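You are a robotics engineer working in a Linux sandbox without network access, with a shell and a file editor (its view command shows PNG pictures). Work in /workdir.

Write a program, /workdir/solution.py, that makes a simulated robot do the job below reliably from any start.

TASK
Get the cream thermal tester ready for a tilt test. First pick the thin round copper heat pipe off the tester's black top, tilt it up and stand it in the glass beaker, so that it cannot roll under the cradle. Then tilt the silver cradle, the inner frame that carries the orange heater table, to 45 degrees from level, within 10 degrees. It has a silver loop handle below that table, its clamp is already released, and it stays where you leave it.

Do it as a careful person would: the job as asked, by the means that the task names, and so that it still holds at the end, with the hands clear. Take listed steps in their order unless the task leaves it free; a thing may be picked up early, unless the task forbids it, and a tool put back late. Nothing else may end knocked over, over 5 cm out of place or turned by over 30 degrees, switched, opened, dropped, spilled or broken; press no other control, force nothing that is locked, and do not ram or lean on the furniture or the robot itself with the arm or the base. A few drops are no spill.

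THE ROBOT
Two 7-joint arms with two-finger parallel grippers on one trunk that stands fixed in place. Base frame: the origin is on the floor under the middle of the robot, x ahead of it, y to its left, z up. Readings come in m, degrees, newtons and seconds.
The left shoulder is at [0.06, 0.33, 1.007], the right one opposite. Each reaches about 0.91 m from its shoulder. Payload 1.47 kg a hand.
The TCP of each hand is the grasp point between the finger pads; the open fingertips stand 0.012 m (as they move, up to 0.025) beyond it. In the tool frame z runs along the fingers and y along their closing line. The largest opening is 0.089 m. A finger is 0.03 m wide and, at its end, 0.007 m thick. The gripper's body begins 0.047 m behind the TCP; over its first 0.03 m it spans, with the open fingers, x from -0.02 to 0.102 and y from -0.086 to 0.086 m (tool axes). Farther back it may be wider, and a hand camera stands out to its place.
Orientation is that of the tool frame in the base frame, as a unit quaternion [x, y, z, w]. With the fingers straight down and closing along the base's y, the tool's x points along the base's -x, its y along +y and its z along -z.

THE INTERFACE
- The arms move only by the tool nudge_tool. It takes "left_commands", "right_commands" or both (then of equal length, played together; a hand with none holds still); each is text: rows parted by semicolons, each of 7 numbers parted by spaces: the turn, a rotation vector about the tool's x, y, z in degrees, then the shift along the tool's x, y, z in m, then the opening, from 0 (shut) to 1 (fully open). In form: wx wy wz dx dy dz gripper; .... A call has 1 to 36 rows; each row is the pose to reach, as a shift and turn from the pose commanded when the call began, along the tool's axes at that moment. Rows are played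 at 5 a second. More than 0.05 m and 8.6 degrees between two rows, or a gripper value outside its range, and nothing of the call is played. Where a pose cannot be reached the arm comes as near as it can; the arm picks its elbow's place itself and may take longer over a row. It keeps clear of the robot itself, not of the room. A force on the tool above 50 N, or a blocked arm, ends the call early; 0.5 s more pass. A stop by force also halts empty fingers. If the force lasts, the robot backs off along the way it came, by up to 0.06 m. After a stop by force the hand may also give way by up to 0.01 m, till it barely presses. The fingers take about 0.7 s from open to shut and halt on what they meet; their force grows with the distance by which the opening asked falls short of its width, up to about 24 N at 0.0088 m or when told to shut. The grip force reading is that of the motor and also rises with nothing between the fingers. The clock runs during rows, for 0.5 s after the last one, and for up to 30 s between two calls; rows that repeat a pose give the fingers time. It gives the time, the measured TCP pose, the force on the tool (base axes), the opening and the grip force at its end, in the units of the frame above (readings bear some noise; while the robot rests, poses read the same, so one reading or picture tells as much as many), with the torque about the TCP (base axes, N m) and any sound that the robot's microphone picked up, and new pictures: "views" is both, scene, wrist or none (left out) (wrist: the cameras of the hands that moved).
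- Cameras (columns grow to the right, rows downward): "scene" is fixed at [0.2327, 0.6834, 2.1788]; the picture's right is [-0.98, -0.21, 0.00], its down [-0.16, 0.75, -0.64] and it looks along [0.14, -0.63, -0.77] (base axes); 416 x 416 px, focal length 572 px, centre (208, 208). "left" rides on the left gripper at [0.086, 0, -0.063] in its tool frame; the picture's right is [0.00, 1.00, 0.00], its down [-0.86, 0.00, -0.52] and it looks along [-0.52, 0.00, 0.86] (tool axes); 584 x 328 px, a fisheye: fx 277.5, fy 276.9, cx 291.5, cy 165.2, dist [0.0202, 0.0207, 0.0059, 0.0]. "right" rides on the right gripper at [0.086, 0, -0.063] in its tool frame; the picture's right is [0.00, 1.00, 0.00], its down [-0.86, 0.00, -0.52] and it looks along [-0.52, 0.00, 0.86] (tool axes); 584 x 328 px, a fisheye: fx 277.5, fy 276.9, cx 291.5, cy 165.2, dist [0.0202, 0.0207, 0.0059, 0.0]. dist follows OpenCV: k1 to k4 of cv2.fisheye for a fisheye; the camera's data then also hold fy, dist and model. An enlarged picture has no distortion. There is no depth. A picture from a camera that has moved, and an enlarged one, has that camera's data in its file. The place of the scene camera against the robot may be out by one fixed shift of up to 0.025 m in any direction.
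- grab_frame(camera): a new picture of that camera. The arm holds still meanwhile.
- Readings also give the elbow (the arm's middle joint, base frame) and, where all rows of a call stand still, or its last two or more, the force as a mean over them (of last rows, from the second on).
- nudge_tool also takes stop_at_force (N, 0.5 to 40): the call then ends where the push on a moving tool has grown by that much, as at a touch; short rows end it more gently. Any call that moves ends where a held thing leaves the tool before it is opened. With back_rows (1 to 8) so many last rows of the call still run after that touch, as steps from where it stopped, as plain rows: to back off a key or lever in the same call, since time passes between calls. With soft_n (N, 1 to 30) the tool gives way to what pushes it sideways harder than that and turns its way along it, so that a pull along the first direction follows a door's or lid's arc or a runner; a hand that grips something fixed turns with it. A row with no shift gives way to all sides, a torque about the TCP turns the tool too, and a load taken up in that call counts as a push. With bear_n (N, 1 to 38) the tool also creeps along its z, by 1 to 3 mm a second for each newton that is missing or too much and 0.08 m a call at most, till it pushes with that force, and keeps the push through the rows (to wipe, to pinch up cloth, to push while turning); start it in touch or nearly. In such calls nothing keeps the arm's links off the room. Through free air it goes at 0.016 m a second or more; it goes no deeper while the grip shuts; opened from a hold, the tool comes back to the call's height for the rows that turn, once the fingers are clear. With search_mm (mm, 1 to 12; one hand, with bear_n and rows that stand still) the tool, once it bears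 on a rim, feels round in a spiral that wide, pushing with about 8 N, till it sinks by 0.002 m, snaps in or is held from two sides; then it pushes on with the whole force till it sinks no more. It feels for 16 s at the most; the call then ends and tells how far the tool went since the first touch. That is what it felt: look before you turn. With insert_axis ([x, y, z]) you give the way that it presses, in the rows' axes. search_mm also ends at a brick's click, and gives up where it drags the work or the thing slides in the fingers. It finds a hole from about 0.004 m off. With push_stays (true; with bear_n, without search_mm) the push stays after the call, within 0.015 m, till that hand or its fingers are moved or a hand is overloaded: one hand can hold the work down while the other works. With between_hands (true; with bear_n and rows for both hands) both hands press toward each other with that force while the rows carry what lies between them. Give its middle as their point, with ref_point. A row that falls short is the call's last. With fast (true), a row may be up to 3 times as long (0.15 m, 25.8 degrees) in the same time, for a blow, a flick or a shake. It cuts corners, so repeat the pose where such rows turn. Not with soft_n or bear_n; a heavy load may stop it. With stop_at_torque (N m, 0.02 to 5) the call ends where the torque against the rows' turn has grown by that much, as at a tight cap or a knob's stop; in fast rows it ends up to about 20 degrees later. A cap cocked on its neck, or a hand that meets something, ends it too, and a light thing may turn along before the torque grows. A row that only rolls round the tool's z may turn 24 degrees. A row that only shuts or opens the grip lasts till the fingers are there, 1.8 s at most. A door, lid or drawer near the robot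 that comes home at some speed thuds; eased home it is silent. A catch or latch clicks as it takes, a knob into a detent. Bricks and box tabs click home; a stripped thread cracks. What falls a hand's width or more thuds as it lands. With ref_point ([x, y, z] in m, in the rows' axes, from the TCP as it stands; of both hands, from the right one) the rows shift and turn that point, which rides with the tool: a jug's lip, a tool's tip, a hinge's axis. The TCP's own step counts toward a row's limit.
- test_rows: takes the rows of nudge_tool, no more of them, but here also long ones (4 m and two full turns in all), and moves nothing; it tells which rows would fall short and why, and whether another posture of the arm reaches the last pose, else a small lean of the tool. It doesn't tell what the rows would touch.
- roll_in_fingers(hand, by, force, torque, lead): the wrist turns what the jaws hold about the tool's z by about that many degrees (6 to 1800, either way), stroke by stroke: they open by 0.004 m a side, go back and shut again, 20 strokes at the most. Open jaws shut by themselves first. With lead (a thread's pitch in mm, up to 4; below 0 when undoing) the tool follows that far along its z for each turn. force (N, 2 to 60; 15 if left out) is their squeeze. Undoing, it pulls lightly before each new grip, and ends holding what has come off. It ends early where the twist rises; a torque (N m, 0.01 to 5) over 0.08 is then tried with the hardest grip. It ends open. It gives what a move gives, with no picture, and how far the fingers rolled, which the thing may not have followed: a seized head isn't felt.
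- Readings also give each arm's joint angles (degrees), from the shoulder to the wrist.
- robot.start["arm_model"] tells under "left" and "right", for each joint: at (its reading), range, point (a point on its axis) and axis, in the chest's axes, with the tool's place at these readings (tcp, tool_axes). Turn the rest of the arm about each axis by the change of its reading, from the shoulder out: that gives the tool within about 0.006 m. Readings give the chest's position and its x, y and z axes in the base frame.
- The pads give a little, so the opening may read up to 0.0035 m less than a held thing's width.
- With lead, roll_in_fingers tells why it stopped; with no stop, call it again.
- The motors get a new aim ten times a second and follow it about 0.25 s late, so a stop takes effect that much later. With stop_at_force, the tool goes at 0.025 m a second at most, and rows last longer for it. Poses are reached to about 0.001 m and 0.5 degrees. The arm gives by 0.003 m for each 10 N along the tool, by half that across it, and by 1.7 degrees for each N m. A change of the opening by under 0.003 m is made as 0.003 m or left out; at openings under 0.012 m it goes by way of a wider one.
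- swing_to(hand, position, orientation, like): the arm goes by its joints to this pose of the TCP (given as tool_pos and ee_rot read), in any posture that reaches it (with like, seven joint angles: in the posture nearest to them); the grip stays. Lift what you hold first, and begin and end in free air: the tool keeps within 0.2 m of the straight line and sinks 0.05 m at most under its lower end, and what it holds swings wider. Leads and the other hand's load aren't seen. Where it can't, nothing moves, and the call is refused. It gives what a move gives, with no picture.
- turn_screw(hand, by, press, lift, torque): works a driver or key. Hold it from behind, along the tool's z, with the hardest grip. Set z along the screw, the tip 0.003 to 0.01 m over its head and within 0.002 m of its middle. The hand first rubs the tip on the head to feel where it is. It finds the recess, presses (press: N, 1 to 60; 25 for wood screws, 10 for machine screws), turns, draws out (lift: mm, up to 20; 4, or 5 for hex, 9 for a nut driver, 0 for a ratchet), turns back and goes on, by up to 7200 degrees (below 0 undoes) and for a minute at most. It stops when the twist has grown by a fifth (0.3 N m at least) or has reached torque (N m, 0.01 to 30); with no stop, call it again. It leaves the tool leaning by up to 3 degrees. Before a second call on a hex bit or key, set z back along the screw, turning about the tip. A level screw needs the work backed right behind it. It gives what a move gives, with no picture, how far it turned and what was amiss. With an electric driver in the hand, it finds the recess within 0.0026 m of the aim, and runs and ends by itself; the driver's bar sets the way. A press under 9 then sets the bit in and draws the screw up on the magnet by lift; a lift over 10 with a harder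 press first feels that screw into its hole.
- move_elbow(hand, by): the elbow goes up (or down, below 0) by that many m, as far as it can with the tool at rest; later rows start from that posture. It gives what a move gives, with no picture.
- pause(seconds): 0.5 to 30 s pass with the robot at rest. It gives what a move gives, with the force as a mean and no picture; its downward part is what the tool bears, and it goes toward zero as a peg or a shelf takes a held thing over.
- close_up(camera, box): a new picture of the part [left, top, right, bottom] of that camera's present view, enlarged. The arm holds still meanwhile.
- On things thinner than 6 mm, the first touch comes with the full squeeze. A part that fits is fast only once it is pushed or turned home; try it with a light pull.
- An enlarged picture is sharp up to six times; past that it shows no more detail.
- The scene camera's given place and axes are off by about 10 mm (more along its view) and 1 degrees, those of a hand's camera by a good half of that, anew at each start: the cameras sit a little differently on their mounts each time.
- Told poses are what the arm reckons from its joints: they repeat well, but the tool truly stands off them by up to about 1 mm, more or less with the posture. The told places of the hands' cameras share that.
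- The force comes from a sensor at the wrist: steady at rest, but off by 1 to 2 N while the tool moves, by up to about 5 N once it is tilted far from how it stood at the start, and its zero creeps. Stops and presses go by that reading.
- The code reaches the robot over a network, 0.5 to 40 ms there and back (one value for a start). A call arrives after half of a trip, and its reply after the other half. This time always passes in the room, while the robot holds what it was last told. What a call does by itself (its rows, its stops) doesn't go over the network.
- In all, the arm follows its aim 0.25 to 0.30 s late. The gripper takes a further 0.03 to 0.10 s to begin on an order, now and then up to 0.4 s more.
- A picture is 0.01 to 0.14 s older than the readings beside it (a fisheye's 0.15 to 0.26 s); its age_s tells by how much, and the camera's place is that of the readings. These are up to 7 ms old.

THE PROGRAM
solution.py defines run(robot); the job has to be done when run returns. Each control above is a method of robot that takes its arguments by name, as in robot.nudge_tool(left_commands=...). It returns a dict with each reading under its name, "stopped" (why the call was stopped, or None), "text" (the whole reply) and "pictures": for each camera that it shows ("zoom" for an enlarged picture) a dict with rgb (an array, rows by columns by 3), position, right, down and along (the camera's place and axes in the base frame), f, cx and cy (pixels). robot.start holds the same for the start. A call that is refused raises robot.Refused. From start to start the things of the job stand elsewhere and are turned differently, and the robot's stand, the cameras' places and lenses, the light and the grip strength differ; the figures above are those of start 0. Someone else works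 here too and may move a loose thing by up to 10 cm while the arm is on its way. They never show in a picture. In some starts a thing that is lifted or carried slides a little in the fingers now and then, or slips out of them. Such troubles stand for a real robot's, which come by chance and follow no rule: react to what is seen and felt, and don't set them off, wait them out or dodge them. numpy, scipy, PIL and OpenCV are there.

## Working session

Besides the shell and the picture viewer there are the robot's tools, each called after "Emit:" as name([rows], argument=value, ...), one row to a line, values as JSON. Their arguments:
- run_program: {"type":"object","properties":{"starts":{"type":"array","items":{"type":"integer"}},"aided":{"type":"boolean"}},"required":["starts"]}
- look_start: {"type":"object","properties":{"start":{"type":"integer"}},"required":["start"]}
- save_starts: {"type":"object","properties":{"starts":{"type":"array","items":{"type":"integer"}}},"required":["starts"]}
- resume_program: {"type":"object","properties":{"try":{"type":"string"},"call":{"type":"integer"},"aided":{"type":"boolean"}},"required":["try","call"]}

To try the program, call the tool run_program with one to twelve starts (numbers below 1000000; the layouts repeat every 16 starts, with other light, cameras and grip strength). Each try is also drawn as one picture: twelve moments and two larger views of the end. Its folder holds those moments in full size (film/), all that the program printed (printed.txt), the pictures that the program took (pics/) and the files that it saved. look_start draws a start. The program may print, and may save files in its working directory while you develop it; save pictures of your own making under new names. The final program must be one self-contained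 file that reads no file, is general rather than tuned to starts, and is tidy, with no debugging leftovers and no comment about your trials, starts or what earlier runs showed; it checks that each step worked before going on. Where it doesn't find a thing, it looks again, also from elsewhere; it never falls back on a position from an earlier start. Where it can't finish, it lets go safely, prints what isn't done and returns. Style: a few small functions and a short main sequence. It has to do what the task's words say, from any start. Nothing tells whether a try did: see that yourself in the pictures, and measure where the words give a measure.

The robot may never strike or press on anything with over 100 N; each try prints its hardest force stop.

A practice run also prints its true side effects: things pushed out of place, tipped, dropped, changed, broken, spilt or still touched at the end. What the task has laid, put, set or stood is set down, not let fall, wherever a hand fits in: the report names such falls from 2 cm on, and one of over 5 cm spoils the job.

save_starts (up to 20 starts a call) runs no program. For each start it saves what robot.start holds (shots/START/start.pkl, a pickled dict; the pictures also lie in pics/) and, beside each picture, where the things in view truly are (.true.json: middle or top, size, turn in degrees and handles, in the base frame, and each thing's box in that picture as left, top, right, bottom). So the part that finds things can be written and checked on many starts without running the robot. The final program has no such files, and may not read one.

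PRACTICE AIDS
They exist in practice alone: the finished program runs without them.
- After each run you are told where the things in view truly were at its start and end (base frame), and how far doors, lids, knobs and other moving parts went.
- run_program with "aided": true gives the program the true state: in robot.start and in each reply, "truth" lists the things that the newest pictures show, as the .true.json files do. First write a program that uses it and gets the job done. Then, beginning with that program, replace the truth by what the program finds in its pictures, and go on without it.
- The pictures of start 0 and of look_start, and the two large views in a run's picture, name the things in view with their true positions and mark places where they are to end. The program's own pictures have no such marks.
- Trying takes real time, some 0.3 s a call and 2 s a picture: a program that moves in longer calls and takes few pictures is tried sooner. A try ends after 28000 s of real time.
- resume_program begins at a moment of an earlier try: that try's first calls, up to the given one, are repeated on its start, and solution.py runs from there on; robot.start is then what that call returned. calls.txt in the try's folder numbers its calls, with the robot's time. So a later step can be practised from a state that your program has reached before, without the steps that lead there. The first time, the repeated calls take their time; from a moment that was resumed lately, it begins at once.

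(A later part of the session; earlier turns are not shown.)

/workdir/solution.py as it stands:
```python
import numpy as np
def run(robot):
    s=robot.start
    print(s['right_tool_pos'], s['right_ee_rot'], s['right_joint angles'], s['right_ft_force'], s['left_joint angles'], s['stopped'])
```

Emit:
resume_program(try="020_start83", call=48)

```text
start 83: the program ran to its end; ended at 90 s after 0 calls; force stops 0; side effects: none; picture: runs/022_start83/film.png
truly, at the start (base frame, m): round heat pipe middle [0.52, -0.072, 0.915], turned -125.0 degrees; glass beaker middle [0.569, -0.406, 0.957], turned 17.0 degrees; force stand middle [-2.319, 1.028, 0.975], turned 90.0 degrees; tester tilting cradle middle [0.617, 0.221, 1.227], turned to -0.0 degrees (shut 0.0, open 90.0); tester cold plate ram middle [0.618, 0.211, 1.346], slid to 0.0 (shut 0.0, open 0.093); thermal tester emergency stop middle [0.46, -0.195, 0.934], slid to 0.0 (shut 0.0, open 0.008); lid middle [0.665, -0.255, 1.016], turned -145.0 degrees; alcohol spray bottle trigger middle [0.727, -0.217, 1.115], turned to -0.0 degrees (shut 0.0, open 20.0); grease tub middle [0.665, -0.255, 0.966], turned -145.0 degrees
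truly, at the end (base frame, m): round heat pipe middle [0.579, -0.418, 0.985], turned -61.0 degrees; glass beaker middle [0.57, -0.406, 0.957], turned 17.0 degrees; force stand middle [-2.319, 1.028, 0.975], turned 90.0 degrees; tester tilting cradle middle [0.617, 0.221, 1.227], turned to -0.0 degrees (shut 0.0, open 90.0); alcohol spray bottle trigger middle [0.727, -0.217, 1.115], turned to -0.0 degrees (shut 0.0, open 20.0); lid middle [0.665, -0.255, 1.016], turned -145.0 degrees; thermal tester emergency stop middle [0.46, -0.195, 0.934], slid to 0.0 (shut 0.0, open 0.008); alcohol spray bottle middle [0.715, -0.185, 1.035], turned 110.0 degrees; grease tub middle [0.665, -0.255, 0.966], turned -145.0 degrees; tester cold plate ram middle [0.618, 0.211, 1.346], slid to 0.0 (shut 0.0, open 0.093)
truly, parts that move: tester tilting cradle turns from 0 (shut) to 90 (open) degrees: -0 at the start, -0 to -0 on the way, -0 at the end; tester cold plate ram slides from 0 (shut) to 93 (open) mm: 0 at the start, 0 to 0 on the way, 0 at the end; thermal tester emergency stop slides from 0 (shut) to 8 (open) mm: 0 at the start, 0 to 0 on the way, 0 at the end; alcohol spray bottle trigger turns from 0 (shut) to 20 (open) degrees: -0 at the start, -0 to -0 on the way, -0 at the end; thermal tester stop button slides from 0 (shut) to 4 (open) mm: -0 at the start, -0 to -0 on the way, -0 at the end
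[0.4982, -0.1935, 1.2242] [0.745, -0.264, 0.487, 0.371] [-25.5, -12.3, 66.9, 106.9, -63.2, 92.0, 85.0] [-2.3, -1.3, -0.4] [43.2, -39.1, -53.1, 47.4, -58.0, 143.5, -144.8] None
```

Emit:
resume_program(try="020_start83", call=49)

```text
start 83: the program ran to its end; ended at 95 s after 0 calls; force stops 0; side effects: none; picture: runs/023_start83/film.png
truly, at the start (base frame, m): round heat pipe middle [0.52, -0.072, 0.915], turned -125.0 degrees; glass beaker middle [0.569, -0.406, 0.957], turned 17.0 degrees; force stand middle [-2.319, 1.028, 0.975], turned 90.0 degrees; tester tilting cradle middle [0.617, 0.221, 1.227], turned to -0.0 degrees (shut 0.0, open 90.0); tester cold plate ram middle [0.618, 0.211, 1.346], slid to 0.0 (shut 0.0, open 0.093); thermal tester emergency stop middle [0.46, -0.195, 0.934], slid to 0.0 (shut 0.0, open 0.008); lid middle [0.665, -0.255, 1.016], turned -145.0 degrees; alcohol spray bottle trigger middle [0.727, -0.217, 1.115], turned to -0.0 degrees (shut 0.0, open 20.0); grease tub middle [0.665, -0.255, 0.966], turned -145.0 degrees
truly, at the end (base frame, m): round heat pipe middle [0.579, -0.418, 0.985], turned -61.0 degrees; glass beaker middle [0.57, -0.406, 0.957], turned 17.0 degrees; force stand middle [-2.319, 1.028, 0.975], turned 90.0 degrees; tester tilting cradle middle [0.617, 0.221, 1.227], turned to -0.0 degrees (shut 0.0, open 90.0); tester cold plate ram middle [0.618, 0.211, 1.346], slid to 0.0 (shut 0.0, open 0.093)
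truly, parts that move: tester tilting cradle turns from 0 (shut) to 90 (open) degrees: -0 at the start, -0 to -0 on the way, -0 at the end; tester cold plate ram slides from 0 (shut) to 93 (open) mm: 0 at the start, 0 to 0 on the way, 0 at the end; thermal tester emergency stop slides from 0 (shut) to 8 (open) mm: 0 at the start, 0 to 0 on the way, 0 at the end; alcohol spray bottle trigger turns from 0 (shut) to 20 (open) degrees: -0 at the start, -0 to -0 on the way, -0 at the end
[0.3618, 0.0566, 1.3274] [0.505, 0.139, 0.72, 0.454] [163.7, 33.5, -102.5, 113.9, -88.6, 76.3, 65.0] [-1.4, -0.6, 0.2] [43.2, -39.1, -53.1, 47.4, -57.9, 143.5, -144.8] None
```

```bash
cd /workdir/dev; ls; cat build.py; wc -l p*.py; cat p1_geom.py p2_motion.py
```

```text
__pycache__
aid1.py
an1.py
an2.py
base.py
build.py
data.py
dbg1.py
dbg2.py
dbg3.py
ex1.py
ex2.py
ex3.py
ex4.py
ex5.py
ex6.py
ex7.py
feas.py
feas2.py
feas3.py
fin.py
load.py
mont.py
mv1.py
o1.txt
o2.txt
off.py
off2.py
old
p1_geom.py
p2_motion.py
p3_see.py
p4_task.py
quiet.py
sh1.py
sh2.py
sh3.py
sh4.py
spy.py
t1.py
t2.py
tb1.py
tc1.py
tp1.py
tp2.py
tri.py
ts1.py
tv1.py
tv2.py
tv3.py
tv4.py
tv5.py
tv6.py
tv7.py
tv8.py
tv9.py
import sys
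s=''.join(open('/workdir/dev/'+p).read() for p in('p1_geom.py','p2_motion.py','p3_see.py','p4_task.py'))
if sys.argv[1]=='final': s=''.join(l for l in s.splitlines(True) if '# DEV' not in l)
else: s+=open('/workdir/dev/spy.py').read()
compile(s,'s','exec'); open('/workdir/solution.py','w').write(s); print(len(s.splitlines()))
   89 p1_geom.py
  281 p2_motion.py
  167 p3_see.py
  358 p4_task.py
  895 total
"""Stand the heat pipe in the beaker, then tilt the tester's cradle to 45 degrees."""
from itertools import islice, product

import cv2
import numpy as np
from scipy import ndimage
from scipy.signal import fftconvolve
from scipy.sparse.csgraph import dijkstra
from scipy.spatial.distance import cdist
from scipy.spatial.transform import Rotation

RNG = np.random.default_rng(0)
X, Y, Z = np.eye(3)

# The tester's frame: origin on its top under the cradle's middle, x to its back, y along the tilt axis.
TOP_HEIGHT = 0.911
PIVOT = np.array([0, 0, 0.369])
HANDLE = np.array([-0.123, 0.005, 0.227])
STOP_BUTTON = np.array([-0.162, -0.405, 0.024])
STRIP_EDGE = -0.119
WORK_AREA, TALLEST = ((-0.24, 0.32), (-0.9, 0.1)), 0.25
CABINET = ((-0.23, -0.95, -0.9), (0.6, 0.24, 0))
FITTINGS = [((-0.085, -0.2, 0), (0.13, 0.2, 0.016)),               # base plate
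            ((-0.075, -0.168, 0), (0.075, 0.22, 0.45)),            # uprights and clamp
            ((-0.18, -0.425, 0), (-0.144, -0.385, 0.03)),          # emergency stop
            ((-0.25, -1.5, -0.9), (0.6, -0.93, 0.4))]              # chiller
CRADLE_BOXES = [((-0.085, -0.14, 0.25), (0.085, 0.14, 0.68)),      # frame and ram
                ((-0.12, -0.09, 0.36), (-0.085, 0.08, 0.41)),      # hoses
                ((-0.087, -0.075, 0.14), (0.085, 0.12, 0.25)),     # lower frame
                ((-0.02, 0, 0.03), (0.02, 0.05, 0.14))]            # lifting screw
HANDLE_BOX = ((-0.13, -0.055, 0.218), (-0.085, 0.062, 0.265))
PIPE_LENGTH, PIPE_RADIUS = 0.16, 0.004
BEAKER_RADIUS, BEAKER_HEIGHT = 0.0355, 0.095

# The robot: its stand as boxes in the base frame, a hand as balls (x, y, z, radius) in the tool frame.
STAND_BOXES = [((-0.16, -0.5, 0), (0.19, 0.5, 0.74)), ((-0.125, -0.04, 0.7), (-0.045, 0.04, 1.55)),
               ((-0.14, -0.14, 1.5), (0.01, 0.14, 1.62))]
HAND_BALLS = [(0, 0.013, 0.002, 0.015), (0, -0.013, 0.002, 0.015), (0, 0.017, -0.028, 0.02), (0, -0.017, -0.028, 0.02),
              (0, 0.048, -0.058, 0.022), (0, -0.048, -0.058, 0.022), (0, 0.02, -0.072, 0.03),
              (0, -0.02, -0.072, 0.03), (0, 0.022, -0.105, 0.036), (0, -0.022, -0.105, 0.036),
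              (0, 0.013, -0.14, 0.04), (0, -0.013, -0.14, 0.04), (0, 0, -0.178, 0.05),
              (0.095, 0, -0.08, 0.024), (0.062, 0, -0.105, 0.016), (-0.042, 0, -0.1, 0.028)]
FINGER_REACH = 0.025
OPEN, EMPTY = 0.4, 0.003
# The pipe is carried by an upright hand, a stub's length from its end. A leaning hand (stubs, leans, turns)
# only draws it out of a tight place.
STUB = 0.03
LEANING_GRASPS = (0.017, STUB, 0.055, 0.08), (0, 10, -10, 20, -20, 30, -30, 45, -45, 60, -60), (0, 15, -15, 28, -28)
GOAL_TILT = 45


class Failed(Exception):
    """A step could not be done."""


# ---------------------------------------------------------------- geometry

def unit(v):
    return v / np.linalg.norm(v, axis=-1, keepdims=True)


def frame(x, z, origin):
    """The pose at origin with this z axis, and its x axis as near to x as that allows."""
    z = unit(np.asarray(z, float))
    y = unit(np.cross(z, x))
    return np.vstack([np.c_[np.cross(y, z), y, z, origin], [0, 0, 0, 1]])


def shift(v):
    return frame(X, Z, v)


def turn(axis, degrees, about=(0, 0, 0)):
    r = Rotation.from_rotvec(np.radians(degrees) * axis).as_matrix()
    return frame(r[:, 0], r[:, 2], about - r @ about)


def apply(pose, points):
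    return np.asarray(points) @ pose[:3, :3].T + pose[:3, 3]


def heading(degrees):
    a = np.radians(degrees)
    return np.stack([np.cos(a), np.sin(a), 0 * a], -1)


HAND_CAMERA = frame(Y, (-0.517, 0, 0.856), (0.086, 0, -0.063))


# ---------------------------------------------------------------- arms and obstacles

class Arm:
    """One arm's kinematics, with its body as balls. Joint angles are in radians, one posture a row."""

    def __init__(self, start, side):
        model = start["arm_model"][side]
        chest = frame(start["chest axes"][0], start["chest axes"][2], start["chest position"])
        self.side, self.grip = side, OPEN
        self.zero = np.radians(model["at"])
        self.low, self.high = np.radians(model["range"]).T + [[0.15], [-0.15]]
        self.high[3] = min(self.high[3], np.radians(155))
        self.points = p = apply(chest, model["point"])
        self.axes = a = unit(np.array(model["axis"])) @ chest[:3, :3].T
        self.rest = chest @ frame(model["tool_axes"][0], model["tool_axes"][2], model["tcp"])
        self.twists = np.zeros((7, 4, 4))
        self.twists[:, :3, :3] = np.cross(np.eye(3), a[:, None])
        self.twists[:, :3, 3] = np.cross(p, a)
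        upper = unit(p[2] - p[0])
        root = p[4] + a[4] * ((p[3] - p[4]) @ a[4])
        fore = unit(p[4] - root)
        links = [(0, p[0] - 0.2 * Z, p[0], 0.065, 3), (2, p[0] + 0.1 * upper, p[2], 0.06, 4),
                 (1, p[0] + 0.075 * a[1], p[0] + 0.075 * a[1] + 0.12 * upper, 0.06, 2),
                 (3, p[3], root + 0.1 * fore, 0.06, 2),
                 (3, p[3] - 0.075 * a[3], root + 0.07 * fore - 0.06 * a[3], 0.055, 2),
                 (4, root + 0.15 * fore, p[4] - 0.13 * fore, 0.05, 2),
                 (4, p[4] - 0.12 * fore - 0.05 * a[5], p[4] - 0.07 * a[5], 0.048, 3),
                 (5, p[4], p[6] - 0.06 * self.rest[:3, 2], 0.052, 3)]
        self.body = np.array([(k, *c, r) for k, u, v, r, n in links for c in np.linspace(u, v, n)])
        self.carry([])
        self.read(start)

    def read(self, reply):
        self.q = np.radians(reply[self.side + "_joint angles"])
        r = Rotation.from_quat(reply[self.side + "_ee_rot"]).as_matrix()
        self.tool = frame(r[:, 0], r[:, 2], reply[self.side + "_tool_pos"])
        self.opening, self.force = reply[self.side + "_opening"], np.array(reply[self.side + "_ft_force"])

    def own(self, picture):
        """The picture of this hand's camera, with what is needed to tell where the fingers are in it."""
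        return dict(picture, tool=self.tool, opening=self.opening)

    def carry(self, balls):
        """Count these balls, given in the tool frame, as part of the hand."""
        hand, self.loaded = np.array(HAND_BALLS + list(balls)), len(balls) > 0
        balls = np.r_[self.body, np.c_[np.full(len(hand), 6), apply(self.rest, hand[:, :3]), hand[:, 3]]]
        self.link, self.centres, self.radii = balls[:, 0].astype(int), balls[:, 1:4], balls[:, 4]

    def links(self, q):
        d = (np.atleast_2d(q) - self.zero)[..., None, None]
        poses = np.eye(4) + np.sin(d) * self.twists + (1 - np.cos(d)) * (self.twists @ self.twists)
        for k in range(1, 7):
            poses[:, k] = poses[:, k - 1] @ poses[:, k]
        return poses

    def tools(self, q):
        return self.links(q)[:, 6] @ self.rest

    def balls(self, q):
        poses = self.links(q)[:, self.link]
        return np.einsum("nkij,kj->nki", poses[..., :3, :3], self.centres) + poses[..., :3, 3]

    def solve(self, goals, q, rounds):
        """The postures near q that reach the goals, and which of them do."""
        for _ in range(rounds):
            poses = self.links(q)
            tool = poses[:, 6] @ self.rest
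            spin = Rotation.from_matrix(goals[:, :3, :3] @ tool[:, :3, :3].transpose(0, 2, 1)).as_rotvec()
            error = np.c_[goals[:, :3, 3] - tool[:, :3, 3], 0.3 * spin]
            axes = np.einsum("nkij,kj->nki", poses[..., :3, :3], self.axes)
            points = np.einsum("nkij,kj->nki", poses[..., :3, :3], self.points) + poses[..., :3, 3]
            jac = np.concatenate([np.cross(axes, tool[:, None, :3, 3] - points), 0.3 * axes], 2)
            step = (jac @ np.linalg.solve(jac.transpose(0, 2, 1) @ jac + 2e-4 * np.eye(6), error[..., None]))[..., 0]
            q = np.clip(q + step / np.maximum(1, 2 * np.abs(step).max(1, keepdims=True)), self.low, self.high)
        return q, np.linalg.norm(error, axis=1) < 5e-4


def box_gap(points, pose, boxes):
    """Distance from each point to the nearest of the boxes, which are given in that frame."""
    low, high = np.array(boxes).transpose(1, 0, 2)
    local = apply(np.linalg.inv(pose), points)[..., None, :]
    return np.linalg.norm(local - np.clip(local, low, high), axis=-1).min(-1)


def column_gap(points, columns):
    """Distance from each point to the nearest upright cylinder (x, y, radius, top)."""
    columns = np.reshape(columns, (-1, 4))
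    aside = np.linalg.norm(points[..., None, :2] - columns[:, :2], axis=-1) - columns[:, 2]
    above = points[..., None, 2] - columns[:, 3]
    return np.hypot(np.maximum(aside, 0), np.maximum(above, 0)).min(-1, initial=1.0)


def shortfall(values, wanted):
    """For each row, the sum of the squares by which its values fall short."""
    return (np.maximum(wanted - values, 0) ** 2).sum(1)


class Cell:
    """The robot, what is known of the things around it, and moves that keep clear of them."""

    def __init__(self, robot):
        self.robot = robot
        self.arms = [Arm(robot.start, side) for side in ("left", "right")]
        self.tester = self.beaker = self.pipe = None
        self.clutter, self.unknown_height = np.zeros((0, 4)), TALLEST
        self.tilt, self.avoid_handle = 0.0, True

    def other(self, arm):
        return self.arms[arm is self.arms[0]]

    def cradle(self, tilt):
        return self.tester @ turn(Y, tilt, PIVOT)

    def on_strip(self, points):
        """How far the points lie beyond the black top's front edge."""
        return STRIP_EDGE - apply(np.linalg.inv(self.tester), points)[..., 0]

    def fixed_gap(self, points, tilt=0.0):
        """Distance from points to the stand, the tester and all that may be on its top but the beaker."""
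        gap = box_gap(points, np.eye(4), STAND_BOXES)
        if self.tester is not None:
            unknown = ((STRIP_EDGE, -0.9, 0), (0.3, -0.2, self.unknown_height))
            cradle = CRADLE_BOXES + [HANDLE_BOX] * self.avoid_handle
            gap = np.minimum.reduce([gap, box_gap(points, self.tester, [CABINET, unknown] + FITTINGS),
                                     box_gap(points, self.cradle(self.tilt + tilt), cradle)])
        return np.minimum(gap, column_gap(points, self.clutter))

    def beaker_gap(self, points):
        return column_gap(points, [] if self.beaker is None else [(*self.beaker[:2], BEAKER_RADIUS, self.beaker[2])])

    def hand_gaps(self, poses):
        """For each tool pose, the room around each ball of the hand."""
        hand = np.array(HAND_BALLS)
        balls = hand[:, :3] @ poses[..., :3, :3].swapaxes(-1, -2) + poses[..., None, :3, 3]
        return np.minimum(self.fixed_gap(balls), self.beaker_gap(balls)) - hand[:, 3]

    def crowding(self, points):
        """How closely a row of points on the top comes to the fittings, to the tall things and to the beaker."""
        gaps = [box_gap(points, self.tester, FITTINGS), column_gap(points, self.clutter), self.beaker_gap(points)]
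        return np.maximum(0.02 - np.array(gaps), 0).sum(-1)

    def gaps(self, arm, q, tilt=0.0, entering=False):
        """For each posture, the room around each ball of the arm that can move. A load stays over the top."""
        balls, other = arm.balls(q), self.other(arm)
        gap, glass = self.fixed_gap(balls, tilt), self.beaker_gap(balls)
        if arm.loaded:
            load = np.s_[:, len(arm.body) + len(HAND_BALLS):]
            glass[load] = np.minimum(0.16 - self.on_strip(balls[load]), 1 if entering else glass[load])
        apart = cdist(balls.reshape(-1, 3), other.balls(other.q)[0]) - other.radii - 0.02
        gap = np.minimum.reduce([gap, glass, apart.min(1).reshape(gap.shape)])
        near, far = arm.link <= 2, arm.link >= 5
        folded = np.linalg.norm(balls[:, far, None] - balls[:, None, near], axis=-1) - arm.radii[near]
        gap[:, far] = np.minimum(gap[:, far], folded.min(2))
        return (gap - arm.radii)[:, arm.link > 1]

    def effort(self, arm, routes, q, tilts=None):
        """The cost of following each route (a row of tool poses) from its posture; infinite if that can't be done."""
        cost, live = np.zeros(len(routes)), np.arange(len(routes))
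        for k in range(routes.shape[1]):
            if len(live):
                last = q
                q, good = arm.solve(routes[live, k], q, 8)
                gaps = self.gaps(arm, q, 0.0 if tilts is None else tilts[k], entering=k > 0)
                slack, jump = np.minimum(q - arm.low, arm.high - q), np.abs(q - last).max(1)
                cost[live] += 1500 * shortfall(gaps, 0.05) + 8 * shortfall(slack, 0.4) + jump
                good &= (gaps.min(1) > 0.005) & (jump < 1.0)
                live, q = live[good], q[good]
        return np.where(np.isin(np.arange(len(routes)), live), cost / routes.shape[1], np.inf)

    def options(self, arm, routes, costs=0, tilts=None):
        """Ways to follow one of the routes, best first, as (cost, route, first posture)."""
        if len(routes) == 0:
            return []
        routes = np.asarray(routes)
        index = np.repeat(np.arange(len(routes)), np.clip(2400 // len(routes), 8, 100))
        seeds = RNG.uniform(arm.low, arm.high, (len(index), 7))
        seeds = arm.q + (seeds - arm.q) * RNG.uniform(0, 1, (len(index), 1))
        q, good = arm.solve(routes[index, 0], seeds, 30)
        good &= self.gaps(arm, q).min(1) > 0.015
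        index, q = index[good], q[good]
        cost = ((costs + np.zeros(len(routes)))[index] + 0.25 * np.linalg.norm(q - arm.q, axis=1)
                + self.effort(arm, routes[index], q, tilts))
        return [(cost[k], routes[index[k]], q[k]) for k in np.argsort(cost) if cost[k] < np.inf]

    def find_way(self, arm, goal):
        """Postures that lead from the arm's present one to the goal, by a lazily checked road map; or None."""
        def line(a, b, step):
            return np.linspace(nodes[a], nodes[b], 2 + int(lengths[a, b] / step))

        def clear(a, b):
            return (self.gaps(arm, line(a, b, 0.055)) >= margins).all()

        ends = self.gaps(arm, [arm.q, goal]).min(0)
        margins = np.minimum(np.maximum(ends - 0.025, ends.min() - 0.003), 0.03)
        nodes = arm.q + (goal - arm.q) * RNG.uniform(-0.1, 1.1, (900, 1))
        nodes = np.clip(nodes + RNG.normal(size=(900, 7)) * RNG.uniform(0.05, 1.0, (900, 1)), arm.low, arm.high)
        nodes = np.r_[[arm.q, goal], nodes[(self.gaps(arm, nodes) > margins + 0.01).all(1)][:300]]
        lengths = cdist(nodes, nodes)
        graph = lengths ** 2 + 0.3
        for _ in range(300):
            before = dijkstra(graph, indices=1, return_predecessors=True)[1]
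            if before[0] < 0:
                break
            path = [0]
            while path[-1] != 1:
                path.append(before[path[-1]])
            blocked = [(a, b) for a, b in zip(path, path[1:]) if not clear(a, b)]
            if not blocked:
                way = []
                while len(path) > 1:
                    k = next(k for k in range(len(path) - 1, 0, -1) if clear(path[0], path[k]))
                    way.extend(line(path[0], path[k], 0.9)[1:])
                    path = path[k:]
                return np.array(way)
            for a, b in blocked:
                graph[a, b] = graph[b, a] = 0
        return None

    def call(self, name, **arguments):
        reply = getattr(self.robot, name)(**arguments)
        for arm in self.arms:
            arm.read(reply)
        for arm in self.arms:
            if arm.loaded and arm.opening < EMPTY:
                arm.carry([])
                raise Failed("the pipe left the fingers")
        return reply

    def picture(self, arm):
        return arm.own(self.robot.grab_frame(camera=arm.side)["pictures"][arm.side])

    def swing(self, arm, goal):
        """Take the arm to a posture by a clear way; True if it got there."""
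        way = self.find_way(arm, goal)
        if way is None:
            return False
        for q, tool in zip(way, arm.tools(way)):
            try:
                reply = self.call("swing_to", hand=arm.side, position=tool[:3, 3].tolist(), like=np.degrees(q).tolist(),
                                  orientation=Rotation.from_matrix(tool[:3, :3]).as_quat().tolist())
            except self.robot.Refused:
                return False
            if reply["stopped"]:
                return False
        return True

    def approach(self, arm, routes, costs=0, tilts=None):
        """Bring the arm to the beginning of the best of the routes, and return that route."""
        tried = []
        for _ in range(8):
            fresh = ((route, q) for _, route, q in self.options(arm, routes, costs, tilts)
                     if all(np.linalg.norm(q - old) > 0.5 for old in tried))
            for route, q in islice(fresh, 1):
                tried.append(q)
                if self.swing(arm, q):
                    return route
        raise Failed("the %s arm finds no clear way" % arm.side)

    def move(self, arm, poses, step=0.02, **limits):
        """Take the tool through the poses along straight lines; True if it got to the last one."""
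        path, last = [], arm.tool
        for pose in poses:
            spin = Rotation.from_matrix(last[:3, :3].T @ pose[:3, :3]).as_rotvec()
            way = pose[:3, 3] - last[:3, 3]
            count = 1 + int(max(np.linalg.norm(way) / step, np.linalg.norm(spin) / 0.1))
            path += [shift(way * k / count) @ last @ turn(spin, np.degrees(k / count)) for k in range(1, count + 1)]
            last = pose
        for k in range(0, len(path), 36):
            rows = [np.r_[Rotation.from_matrix(p[:3, :3]).as_rotvec(degrees=True), p[:3, 3], arm.grip]
                    for p in np.linalg.inv(arm.tool) @ path[k:k + 36]]
            text = ";".join(" ".join("%.5f" % v for v in row) for row in rows)
            if self.call("nudge_tool", **{arm.side + "_commands": text}, **limits)["stopped"]:
                return False
        return np.linalg.norm(arm.tool[:3, 3] - last[:3, 3]) < 0.008

    def set_grip(self, arm, grip):
        arm.grip = grip
        arm.carry([])
        self.call("nudge_tool", **{arm.side + "_commands": ";".join(["0 0 0 0 0 0 %.3f" % grip] * 3)})
```

```bash
cd /workdir/dev; cat p4_task.py
```

```text
# ---------------------------------------------------------------- looking around

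def park(cell, arm):
    """Take an idle arm out to its own side."""
    side = np.sign(arm.points[0, 1])
    poses = [[frame(heading(180 + side * a), -Z, arm.points[0] + 0.38 * heading(side * a) + height * Z)]
             for a in (50, 70, 90, 110) for height in (0.2, 0.3)]
    cell.approach(arm, poses, np.repeat([0.6, 0.2, 0, 0.2], 2))


def view(cell, arm, target, distances, elevations, azimuths=range(0, 360, 30), rolls=(0, 90, 180, 270), earlier=()):
    """A picture of the target along a clear line of sight, unlike the earlier ones. First choices are preferred."""
    poses, costs = [], []
    for (rank, distance), elevation, azimuth in product(enumerate(distances), elevations, azimuths):
        outward = np.sin(np.radians(elevation)) * Z + np.cos(np.radians(elevation)) * heading(azimuth)
        eye = target + distance * outward
        sight = cell.fixed_gap(np.linspace(target + 0.03 * Z, eye, 12)[2:]).min()
        likeness = sum(max(outward @ unit(picture["position"] - target) - 0.85, 0) for picture in earlier)
        for roll in rolls:
            camera = frame(heading(azimuth + 90 + roll), -outward, eye) @ turn(X, -8) @ turn(Y, 20 * arm.loaded)
            poses.append([camera @ np.linalg.inv(HAND_CAMERA)])
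            overhang = max(cell.on_strip(poses[-1][0][:3, 3]) + 0.08, 0) if arm.loaded else 0
            costs.append(0.5 * rank + abs(elevation - elevations[0]) / 25 + 60 * max(0.05 - sight, 0) + 25 * likeness
                         + 10 * overhang)
    cell.approach(arm, poses, np.array(costs))
    return cell.picture(arm)


def locate_tester(cell):
    """Find the tester with the hands' cameras, lifting and turning them till they show it."""
    pictures = [arm.own(cell.robot.start["pictures"][arm.side]) for arm in cell.arms]
    homes = [arm.tool for arm in cell.arms]
    for spin in (0, 50, -50, 100, -100, None):
        cell.tester = find_tester(pictures)
        if cell.tester is not None:
            return
        if spin is not None:
            for arm, home in zip(cell.arms, homes):
                cell.move(arm, [shift(0.1 * Z) @ home @ turn(Z, spin)])
            pictures = [cell.picture(arm) for arm in cell.arms]
    raise Failed("the tester is not in sight")


def locate_beaker(cell, arm, guesses):
    """Look down at each guess from close by, and from more sides while there is doubt, till the beaker is seen."""
    for guess in guesses:
        rims, pictures = grid(shift(guess), (-0.16, 0.16), (-0.16, 0.16), 0.0015), []
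        for needed in (0.52, 0.42, 0.37):
            pictures.append(view(cell, arm, guess, (0.2, 0.26), (80, 60), earlier=pictures))
            fit = beaker_fit(pictures, rims, 3)
            found = rims[peaks(fit, 1, 3)[0]]
            print("beaker", found, fit.max(), np.linalg.norm(found - guess))  # DEV
            if fit.max() > needed and (len(pictures) > 1 or np.linalg.norm(found - guess) < 0.02):
                cell.beaker = found
                return
    raise Failed("the beaker is not in sight")


def survey(cell, arm):
    """Look over the whole top from three places, others each time: for the tall things, the beaker and the pipe."""
    cell.unknown_height, cell.beaker = TALLEST, None
    front = np.degrees(np.arctan2(cell.tester[1, 0], cell.tester[0, 0])) + 180
    pictures = [view(cell, arm, apply(cell.tester, (-0.04, y, 0) + RNG.uniform(-0.03, 0.03, 3) * (X + Y)), (0.46, 0.4),
                     (75, 65), front + np.array([-15, 0, 15]), (0, 180)) for y in (-0.6, -0.42, -0.24)]
    tester = find_tester(pictures)
    cell.tester = cell.tester if tester is None else tester
    print('tester', tester is None, cell.tester[:2, 3], np.degrees(cell.tester[1, 0]))  # DEV
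    cell.clutter, cell.unknown_height = find_clutter(pictures, cell.tester), BEAKER_HEIGHT
    rims = grid(cell.tester @ shift(BEAKER_HEIGHT * Z), *WORK_AREA, 0.0015)
    room = np.minimum(box_gap(rims - BEAKER_HEIGHT * Z, cell.tester, FITTINGS), column_gap(rims, cell.clutter))
    fit = beaker_fit(pictures, rims, 9) - 0.15 * (room < 0.02)
    print("clutter", cell.clutter, [(rims[k], fit[k]) for k in peaks(fit, 3, 61)])  # DEV
    locate_beaker(cell, arm, [rims[k] for k in peaks(fit, 4, 61)])
    cell.clutter = cell.clutter[np.linalg.norm(cell.clutter[:, :2] - cell.beaker[:2], axis=1) > 0.045]
    cell.unknown_height = 0
    locate_pipe(cell, pictures)


def locate_pipe(cell, pictures):
    """Find the lying pipe; a faint sighting counts only where another one agrees with it."""
    found = [find_pipe(picture, cell.tester @ shift(PIPE_RADIUS * Z), *WORK_AREA) for picture in pictures]
    known = [ends for ends, _ in found] + ([] if cell.pipe is None else [cell.pipe])
    fits = [fit + 0.15 * (sum(cdist(ends, other).min(1).max() < 0.03 for other in known) > 1) for ends, fit in found]
    print("pipe", known[np.argmax(fits)].mean(0), np.array(fits))  # DEV
    cell.pipe = known[np.argmax(fits)] if max(fits) > 0.3 else None
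    if cell.pipe is None:
        raise Failed("the pipe is not in sight")


def pipe_stands(cell, arm):
    """Whether two pictures from different sides show one pipe that rises from the beaker's floor through its rim."""
    cell.clutter = np.r_[cell.clutter, [(*cell.beaker[:2], 0.055, TOP_HEIGHT + 0.15)]]
    feet, rims = (cell.beaker - depth * Z + 0.04 * RNG.random((12000, 1)) ** 0.4 * heading(RNG.uniform(0, 360, 12000))
                  for depth in (BEAKER_HEIGHT - 0.005, 0))
    ends = np.stack([feet, feet + PIPE_LENGTH * unit(rims - feet)], 1)
    middle, pictures, fits = cell.beaker - 0.02 * Z, [], []
    for _ in range(3):
        pictures.append(view(cell, arm, middle, (0.28, 0.35), (55, 70), rolls=(0, 180), earlier=pictures))
        fits.append(pipe_fit(pictures[-1], ends))
        print("stands", fits[-1].max(), np.sort(fits, 0)[-2:][0].max())  # DEV
        if len(fits) > 1 and np.sort(fits, 0)[-2].max() > 0.27:
            return True
    return False


# ---------------------------------------------------------------- the pipe

def pipe_frame(ends):
    """The pose at the lying pipe's first end, with its x axis along the pipe."""
    return frame(ends[1] - ends[0], Z, ends[0])


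def grasp_route(pipe, camera_side, stub=STUB, lean=0, yaw=0):
    """Tool poses down to the pipe, a stub's length from its first end, leaning along it and turned a little."""
    along = unit(pipe[1] - pipe[0])
    tips = pipe[0] + stub * along + (0.015 * abs(np.sin(np.radians(lean))) - PIPE_RADIUS) * Z
    grasp = turn(Z, yaw, tips) @ frame(camera_side * along, -Z, tips) @ turn(Y, lean)
    return np.array([grasp @ shift(-(FINGER_REACH + back) * Z) for back in (0.12, 0.06, 0.003)])


def grasp_routes(cell, stubs=(STUB,), leans=(0,), yaws=(0,)):
    """The ways down to the pipe that have room for the hand, and their costs."""
    routes, costs = [], []
    for pipe, camera_side, stub, lean, yaw in product((cell.pipe, cell.pipe[::-1]), (-1, 1), stubs, leans, yaws):
        route = grasp_route(pipe, camera_side, stub, lean, yaw)
        if abs(yaw) <= abs(lean) and cell.hand_gaps(route).min() > 0.005:
            swung = cell.crowding(apply(turn(Z, yaw, route[-1, :3, 3]), np.linspace(*pipe, 12)))[1:].sum()
            routes.append(route)
            costs.append(0.5 * (camera_side > 0) + abs(lean) / 50 + abs(yaw) / 10 + (stub < STUB) + 100 * swung
                         + 15 * max(cell.on_strip(pipe[0]), 0))
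    return np.array(routes), np.array(costs)


def correction(cell, arm, planned):
    """Look at the pipe again; the small motion from where it was planned to be to where it is."""
    locate_pipe(cell, [cell.picture(arm)])
    seen = min(cell.pipe, cell.pipe[::-1], key=lambda ends: np.linalg.norm(ends - planned))
    if np.linalg.norm(seen - planned, axis=1).max() > 0.028:
        raise Failed("the pipe lies elsewhere now")
    return pipe_frame(seen) @ np.linalg.inv(pipe_frame(planned))


def touch_down(cell, arm, pose):
    """Go slowly down past the pose till the fingertips meet the top; True if they did."""
    return not cell.move(arm, [shift(-0.014 * Z) @ pose], 0.0012, stop_at_force=4)


def grip_pipe(cell, arm, grasps):
    """Shut the fingers on the lying pipe, looking at it twice on the way down; returns the tool's pose above it."""
    planned = cell.pipe
    above, _, grasp = cell.approach(arm, *grasps)
    motion = correction(cell, arm, planned)
    try:
        if not cell.move(arm, [motion @ above, shift(0.012 * Z) @ motion @ grasp], 0.012, stop_at_force=6):
            raise Failed("something is in the way to the pipe")
        grasp = correction(cell, arm, planned) @ grasp
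        cell.move(arm, [shift(0.01 * Z) @ grasp])
        if not touch_down(cell, arm, grasp):
            raise Failed("the fingers did not reach the top")
        cell.move(arm, [shift(-0.0012 * Z) @ arm.tool])
        cell.set_grip(arm, 0)
        print("grip", arm.opening, arm.tool[2, 3] - grasp[2, 3], arm.force, np.degrees(np.arcsin(arm.tool[2, 0])))  # DEV
        if not 0.005 < arm.opening < 0.016:
            raise Failed("the fingers missed the pipe")
    except Failed:
        cell.set_grip(arm, OPEN)
        cell.move(arm, [shift(0.01 * Z) @ arm.tool, motion @ above])
        locate_pipe(cell, [cell.picture(arm)])
        raise
    tips = apply(arm.tool, FINGER_REACH * Z) * (X + Y) + cell.pipe[0] * Z
    lay, across = unit(cell.pipe[1] - cell.pipe[0]), arm.tool[:3, 1] * (X + Y)
    cell.pipe = tips + np.outer((cell.pipe - tips) @ lay, unit(lay - lay @ across * across))
    return motion @ above


def slide_routes(cell, start):
    """Ways for the tool to draw the gripped pipe over the top to where an upright hand fits over one of its ends."""
    routes, costs, points = [], [], np.linspace(*cell.pipe, 12)
    upright = np.array([grasp_route(pipe, side) for pipe in (cell.pipe, cell.pipe[::-1]) for side in (-1, 1)])
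    for far, way, spin in product((0.03, 0.06, 0.1, 0.15, 0.21), range(0, 360, 20), range(-60, 61, 15)):
        motions = [shift(f * far * heading(way)) @ turn(Z, f * spin, start[:3, 3]) for f in np.linspace(0, 1, 6)]
        swept = np.array([apply(motion, points) for motion in motions])
        crowding, on_strip = cell.crowding(swept), cell.on_strip(swept[-1])
        if (crowding < crowding[:, :1] + 0.003).all() and on_strip.mean() < 0.055 and on_strip.max() < 0.085:
            room = cell.hand_gaps(motions[-1] @ upright)[..., 4:].min((1, 2)).max()
            routes.append([motion @ start for motion in motions[1:]] + [motions[-1] @ start @ shift(-0.08 * Z)])
            costs.append(200 * max(0.045 - room, 0) + 50 * crowding[:, -1].sum() + 20 * max(on_strip.max() + 0.01, 0)
                         + 4 * far + abs(spin) / 100)
    return np.reshape(routes, (-1, 6, 4, 4)), np.array(costs)


def slide_clear(cell, arm, grasps):
    """Take a pipe that lies too near to something with a leaning hand, and draw it out into the open."""
    grip_pipe(cell, arm, grasps)
    lifted = shift(0.006 * Z) @ arm.tool
    routes, costs = slide_routes(cell, lifted)
    costs += cell.effort(arm, routes, np.tile(arm.q, (len(routes), 1)))
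    print("slide", len(routes), costs.min(initial=np.inf))  # DEV
    if np.isfinite(costs).any():
        cell.move(arm, [lifted, *routes[costs.argmin(), :-1]], 0.012)
        touch_down(cell, arm, arm.tool)
    cell.set_grip(arm, OPEN)
    cell.move(arm, [shift(0.003 * Z) @ arm.tool, arm.tool @ shift(-0.12 * Z)])
    locate_pipe(cell, [cell.picture(arm)])


def insert_routes(beaker, held):
    """Ways to lower the held pipe (its top and tip in the tool frame) into the beaker, leaning as it will rest."""
    routes, costs = [], []
    in_hand = frame(Z, held[1] - held[0], held[1])
    for azimuth, lean in product(range(0, 360, 15), (18, 10)):
        down = -np.cos(np.radians(lean)) * Z - np.sin(np.radians(lean)) * heading(azimuth)
        foot = beaker - BEAKER_HEIGHT / 2 * Z + down * (BEAKER_HEIGHT / 2 - 0.004) / -down[2]
        tools = [frame(heading(azimuth), down, tip) @ np.linalg.inv(in_hand)
                 for tip in (beaker + 0.035 * Z, beaker - 0.015 * Z, foot + 0.025 * Z, foot)]
        routes.append(tools + [tools[-1] @ shift(-0.1 * Z)])
        costs.append((18 - lean) / 16)
    return np.array(routes), np.array(costs)


def lower_into_beaker(cell, arm, held):
    """Tilt the pipe up over the beaker and lower it till it bears on the floor there."""
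    for _ in range(2):
        locate_beaker(cell, arm, [cell.beaker])
        above, inside, low, foot, _ = cell.approach(arm, *insert_routes(cell.beaker, held))
        if cell.move(arm, [inside, low], 0.012, stop_at_force=5):
            if not cell.move(arm, [shift(-0.02 * Z) @ foot], 0.0015, stop_at_force=2):
                print("bottom", arm.tool[2, 3] - foot[2, 3])  # DEV
                return
        cell.move(arm, [shift(0.01 * Z) @ arm.tool, above])
    raise Failed("the pipe does not go into the beaker")


def carry_to_beaker(cell, arm, grasps):
    """Pick the pipe up by its end and stand it in the beaker; if that fails, lay it back."""
    above = grip_pipe(cell, arm, grasps)
    held = apply(np.linalg.inv(arm.tool), cell.pipe)
    held, cell.pipe = held[np.argsort(np.abs(held[:, 0]))], None
    arm.carry([(*point, 0.005) for point in np.linspace(*held, 11)[:-1]])
    cell.move(arm, [shift(0.02 * Z) @ arm.tool, above], 0.012)
    lifted = arm.q
    try:
        lower_into_beaker(cell, arm, held)
    except Failed:
        if arm.loaded:
            cell.swing(arm, lifted)
        raise
    cell.set_grip(arm, OPEN)
    cell.move(arm, [arm.tool @ shift(-0.1 * Z)])


def let_go(cell, arm):
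    """Open the hand; a pipe that it still holds is first set down below it."""
    loaded, here = arm.loaded, arm.tool
    arm.carry([])
    if loaded:
        cell.move(arm, [shift(-0.4 * Z) @ here], 0.003, stop_at_force=4)
    cell.set_grip(arm, OPEN)
    if loaded:
        cell.move(arm, [here])


def stand_pipe(cell, arm):
    """Work on till the pipe is seen to stand in the beaker."""
    for _ in range(14):
        try:
            if cell.pipe is None:
                if cell.beaker is not None and pipe_stands(cell, arm):
                    return
                survey(cell, arm)
            if cell.options(arm, *(grasps := grasp_routes(cell))):
                carry_to_beaker(cell, arm, grasps)
            elif cell.options(arm, *(grasps := grasp_routes(cell, *LEANING_GRASPS))):
                slide_clear(cell, arm, grasps)
            else:
                cell.clutter[:, 2] = np.maximum(cell.clutter[:, 2] - 0.006, 0.03)
                locate_pipe(cell, [view(cell, arm, cell.pipe.mean(0), (0.3, 0.38), (70, 55))])
        except Failed as trouble:
            print("Once more, as", trouble)
            let_go(cell, arm)
    raise Failed("the pipe was not seen to stand in the beaker")


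# ---------------------------------------------------------------- the cradle

def handle_routes(cell):
    """Ways to take the handle's bar, swing it up and back off; their costs; and the cradle's turn along them."""
    routes, costs = [], []
    tilts = (GOAL_TILT - cell.tilt) * np.array([0, 0, 1, 2, 3, 3]) / 3
    for yaw, pitch, roll in product((0, 15, -15, 30, -30), (0, -15, 15), (1, -1)):
        grasp = shift(HANDLE) @ turn(Y, pitch) @ turn(Z, yaw) @ frame(roll * Y, X, (-0.006, 0, 0))
        routes.append([cell.cradle(cell.tilt + tilt) @ grasp @ shift(-back * Z)
                       for tilt, back in zip(tilts, (0.07, 0, 0, 0, 0, 0.08))])
        costs.append(abs(yaw) / 40 + abs(pitch) / 40)
    return np.array(routes), np.array(costs), tilts


def swing_handle(cell, arm):
    """Grip the bar and take it along its arc, giving way across the arc; True if it got to the goal in the fingers."""
    def spoke():
        return (apply(np.linalg.inv(cell.tester), arm.tool[:3, 3]) - PIVOT) * (X + Z)

    first, before, unloaded = spoke(), cell.tilt, arm.force
    cell.set_grip(arm, 0)
    for _ in range(10):
        if not 0.005 < arm.opening < 0.013:
            return False
        cell.tilt = before + np.degrees(np.arctan2(np.cross(first, spoke())[1], first @ spoke()))
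        print("tilt", cell.tilt, arm.force - unloaded, arm.opening)  # DEV
        if cell.tilt > GOAL_TILT - 1:
            return True
        along = cell.tester[:3, :3] @ unit(np.cross(Y, spoke()))
        pull = arm.force - unloaded
        give = shift((pull - pull @ along * along) / 8000)
        grip = np.linalg.inv(cell.cradle(cell.tilt)) @ arm.tool
        tilts = np.linspace(cell.tilt, min(cell.tilt + 8, GOAL_TILT + 0.5), 6)[1:]
        cell.move(arm, [give @ cell.cradle(tilt) @ grip for tilt in tilts], stop_at_force=25)
    return False


def tilt_cradle(cell):
    """Tilt the cradle by its handle, with the arm that does so more easily; after a miss, look at the tester again."""
    cell.avoid_handle = False
    for _ in range(3):
        plan = handle_routes(cell)
        arm = min(cell.arms, key=lambda arm: min((way[0] for way in cell.options(arm, *plan)), default=np.inf))
        park(cell, cell.other(arm))
        route = cell.approach(arm, *plan)
        if not cell.move(arm, route[1:2], 0.012, stop_at_force=6):
            cell.move(arm, [arm.tool @ shift(-0.008 * Z)])
        done = swing_handle(cell, arm)
        cell.set_grip(arm, OPEN)
        cell.move(arm, [arm.tool @ shift(-0.08 * Z)])
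        if done:
            return
        tester = find_tester([view(cell, arm, apply(cell.tester, (STRIP_EDGE, -0.25, 0)), (0.35, 0.42), (75, 60))])
        cell.tester = cell.tester if tester is None else tester
    raise Failed("the handle did not come along")


def run(robot):
    """Find the tester, stand the pipe in the beaker, and only then tilt the cradle."""
    cell = Cell(robot)
    left, right = cell.arms
    to_do = ["standing the pipe in the beaker", "tilting the cradle"]
    try:
        locate_tester(cell)
        for arm in cell.arms:
            cell.set_grip(arm, OPEN)
        park(cell, left)
        stand_pipe(cell, right)
        to_do.pop(0)
        tilt_cradle(cell)
        print("The pipe stands in the beaker and the cradle is tilted by %.0f degrees." % cell.tilt)
    except (Failed, robot.Refused) as trouble:
        for arm in cell.arms:
            let_go(cell, arm)
        print("Not done: %s (%s)." % (" and ".join(to_do), trouble))
```

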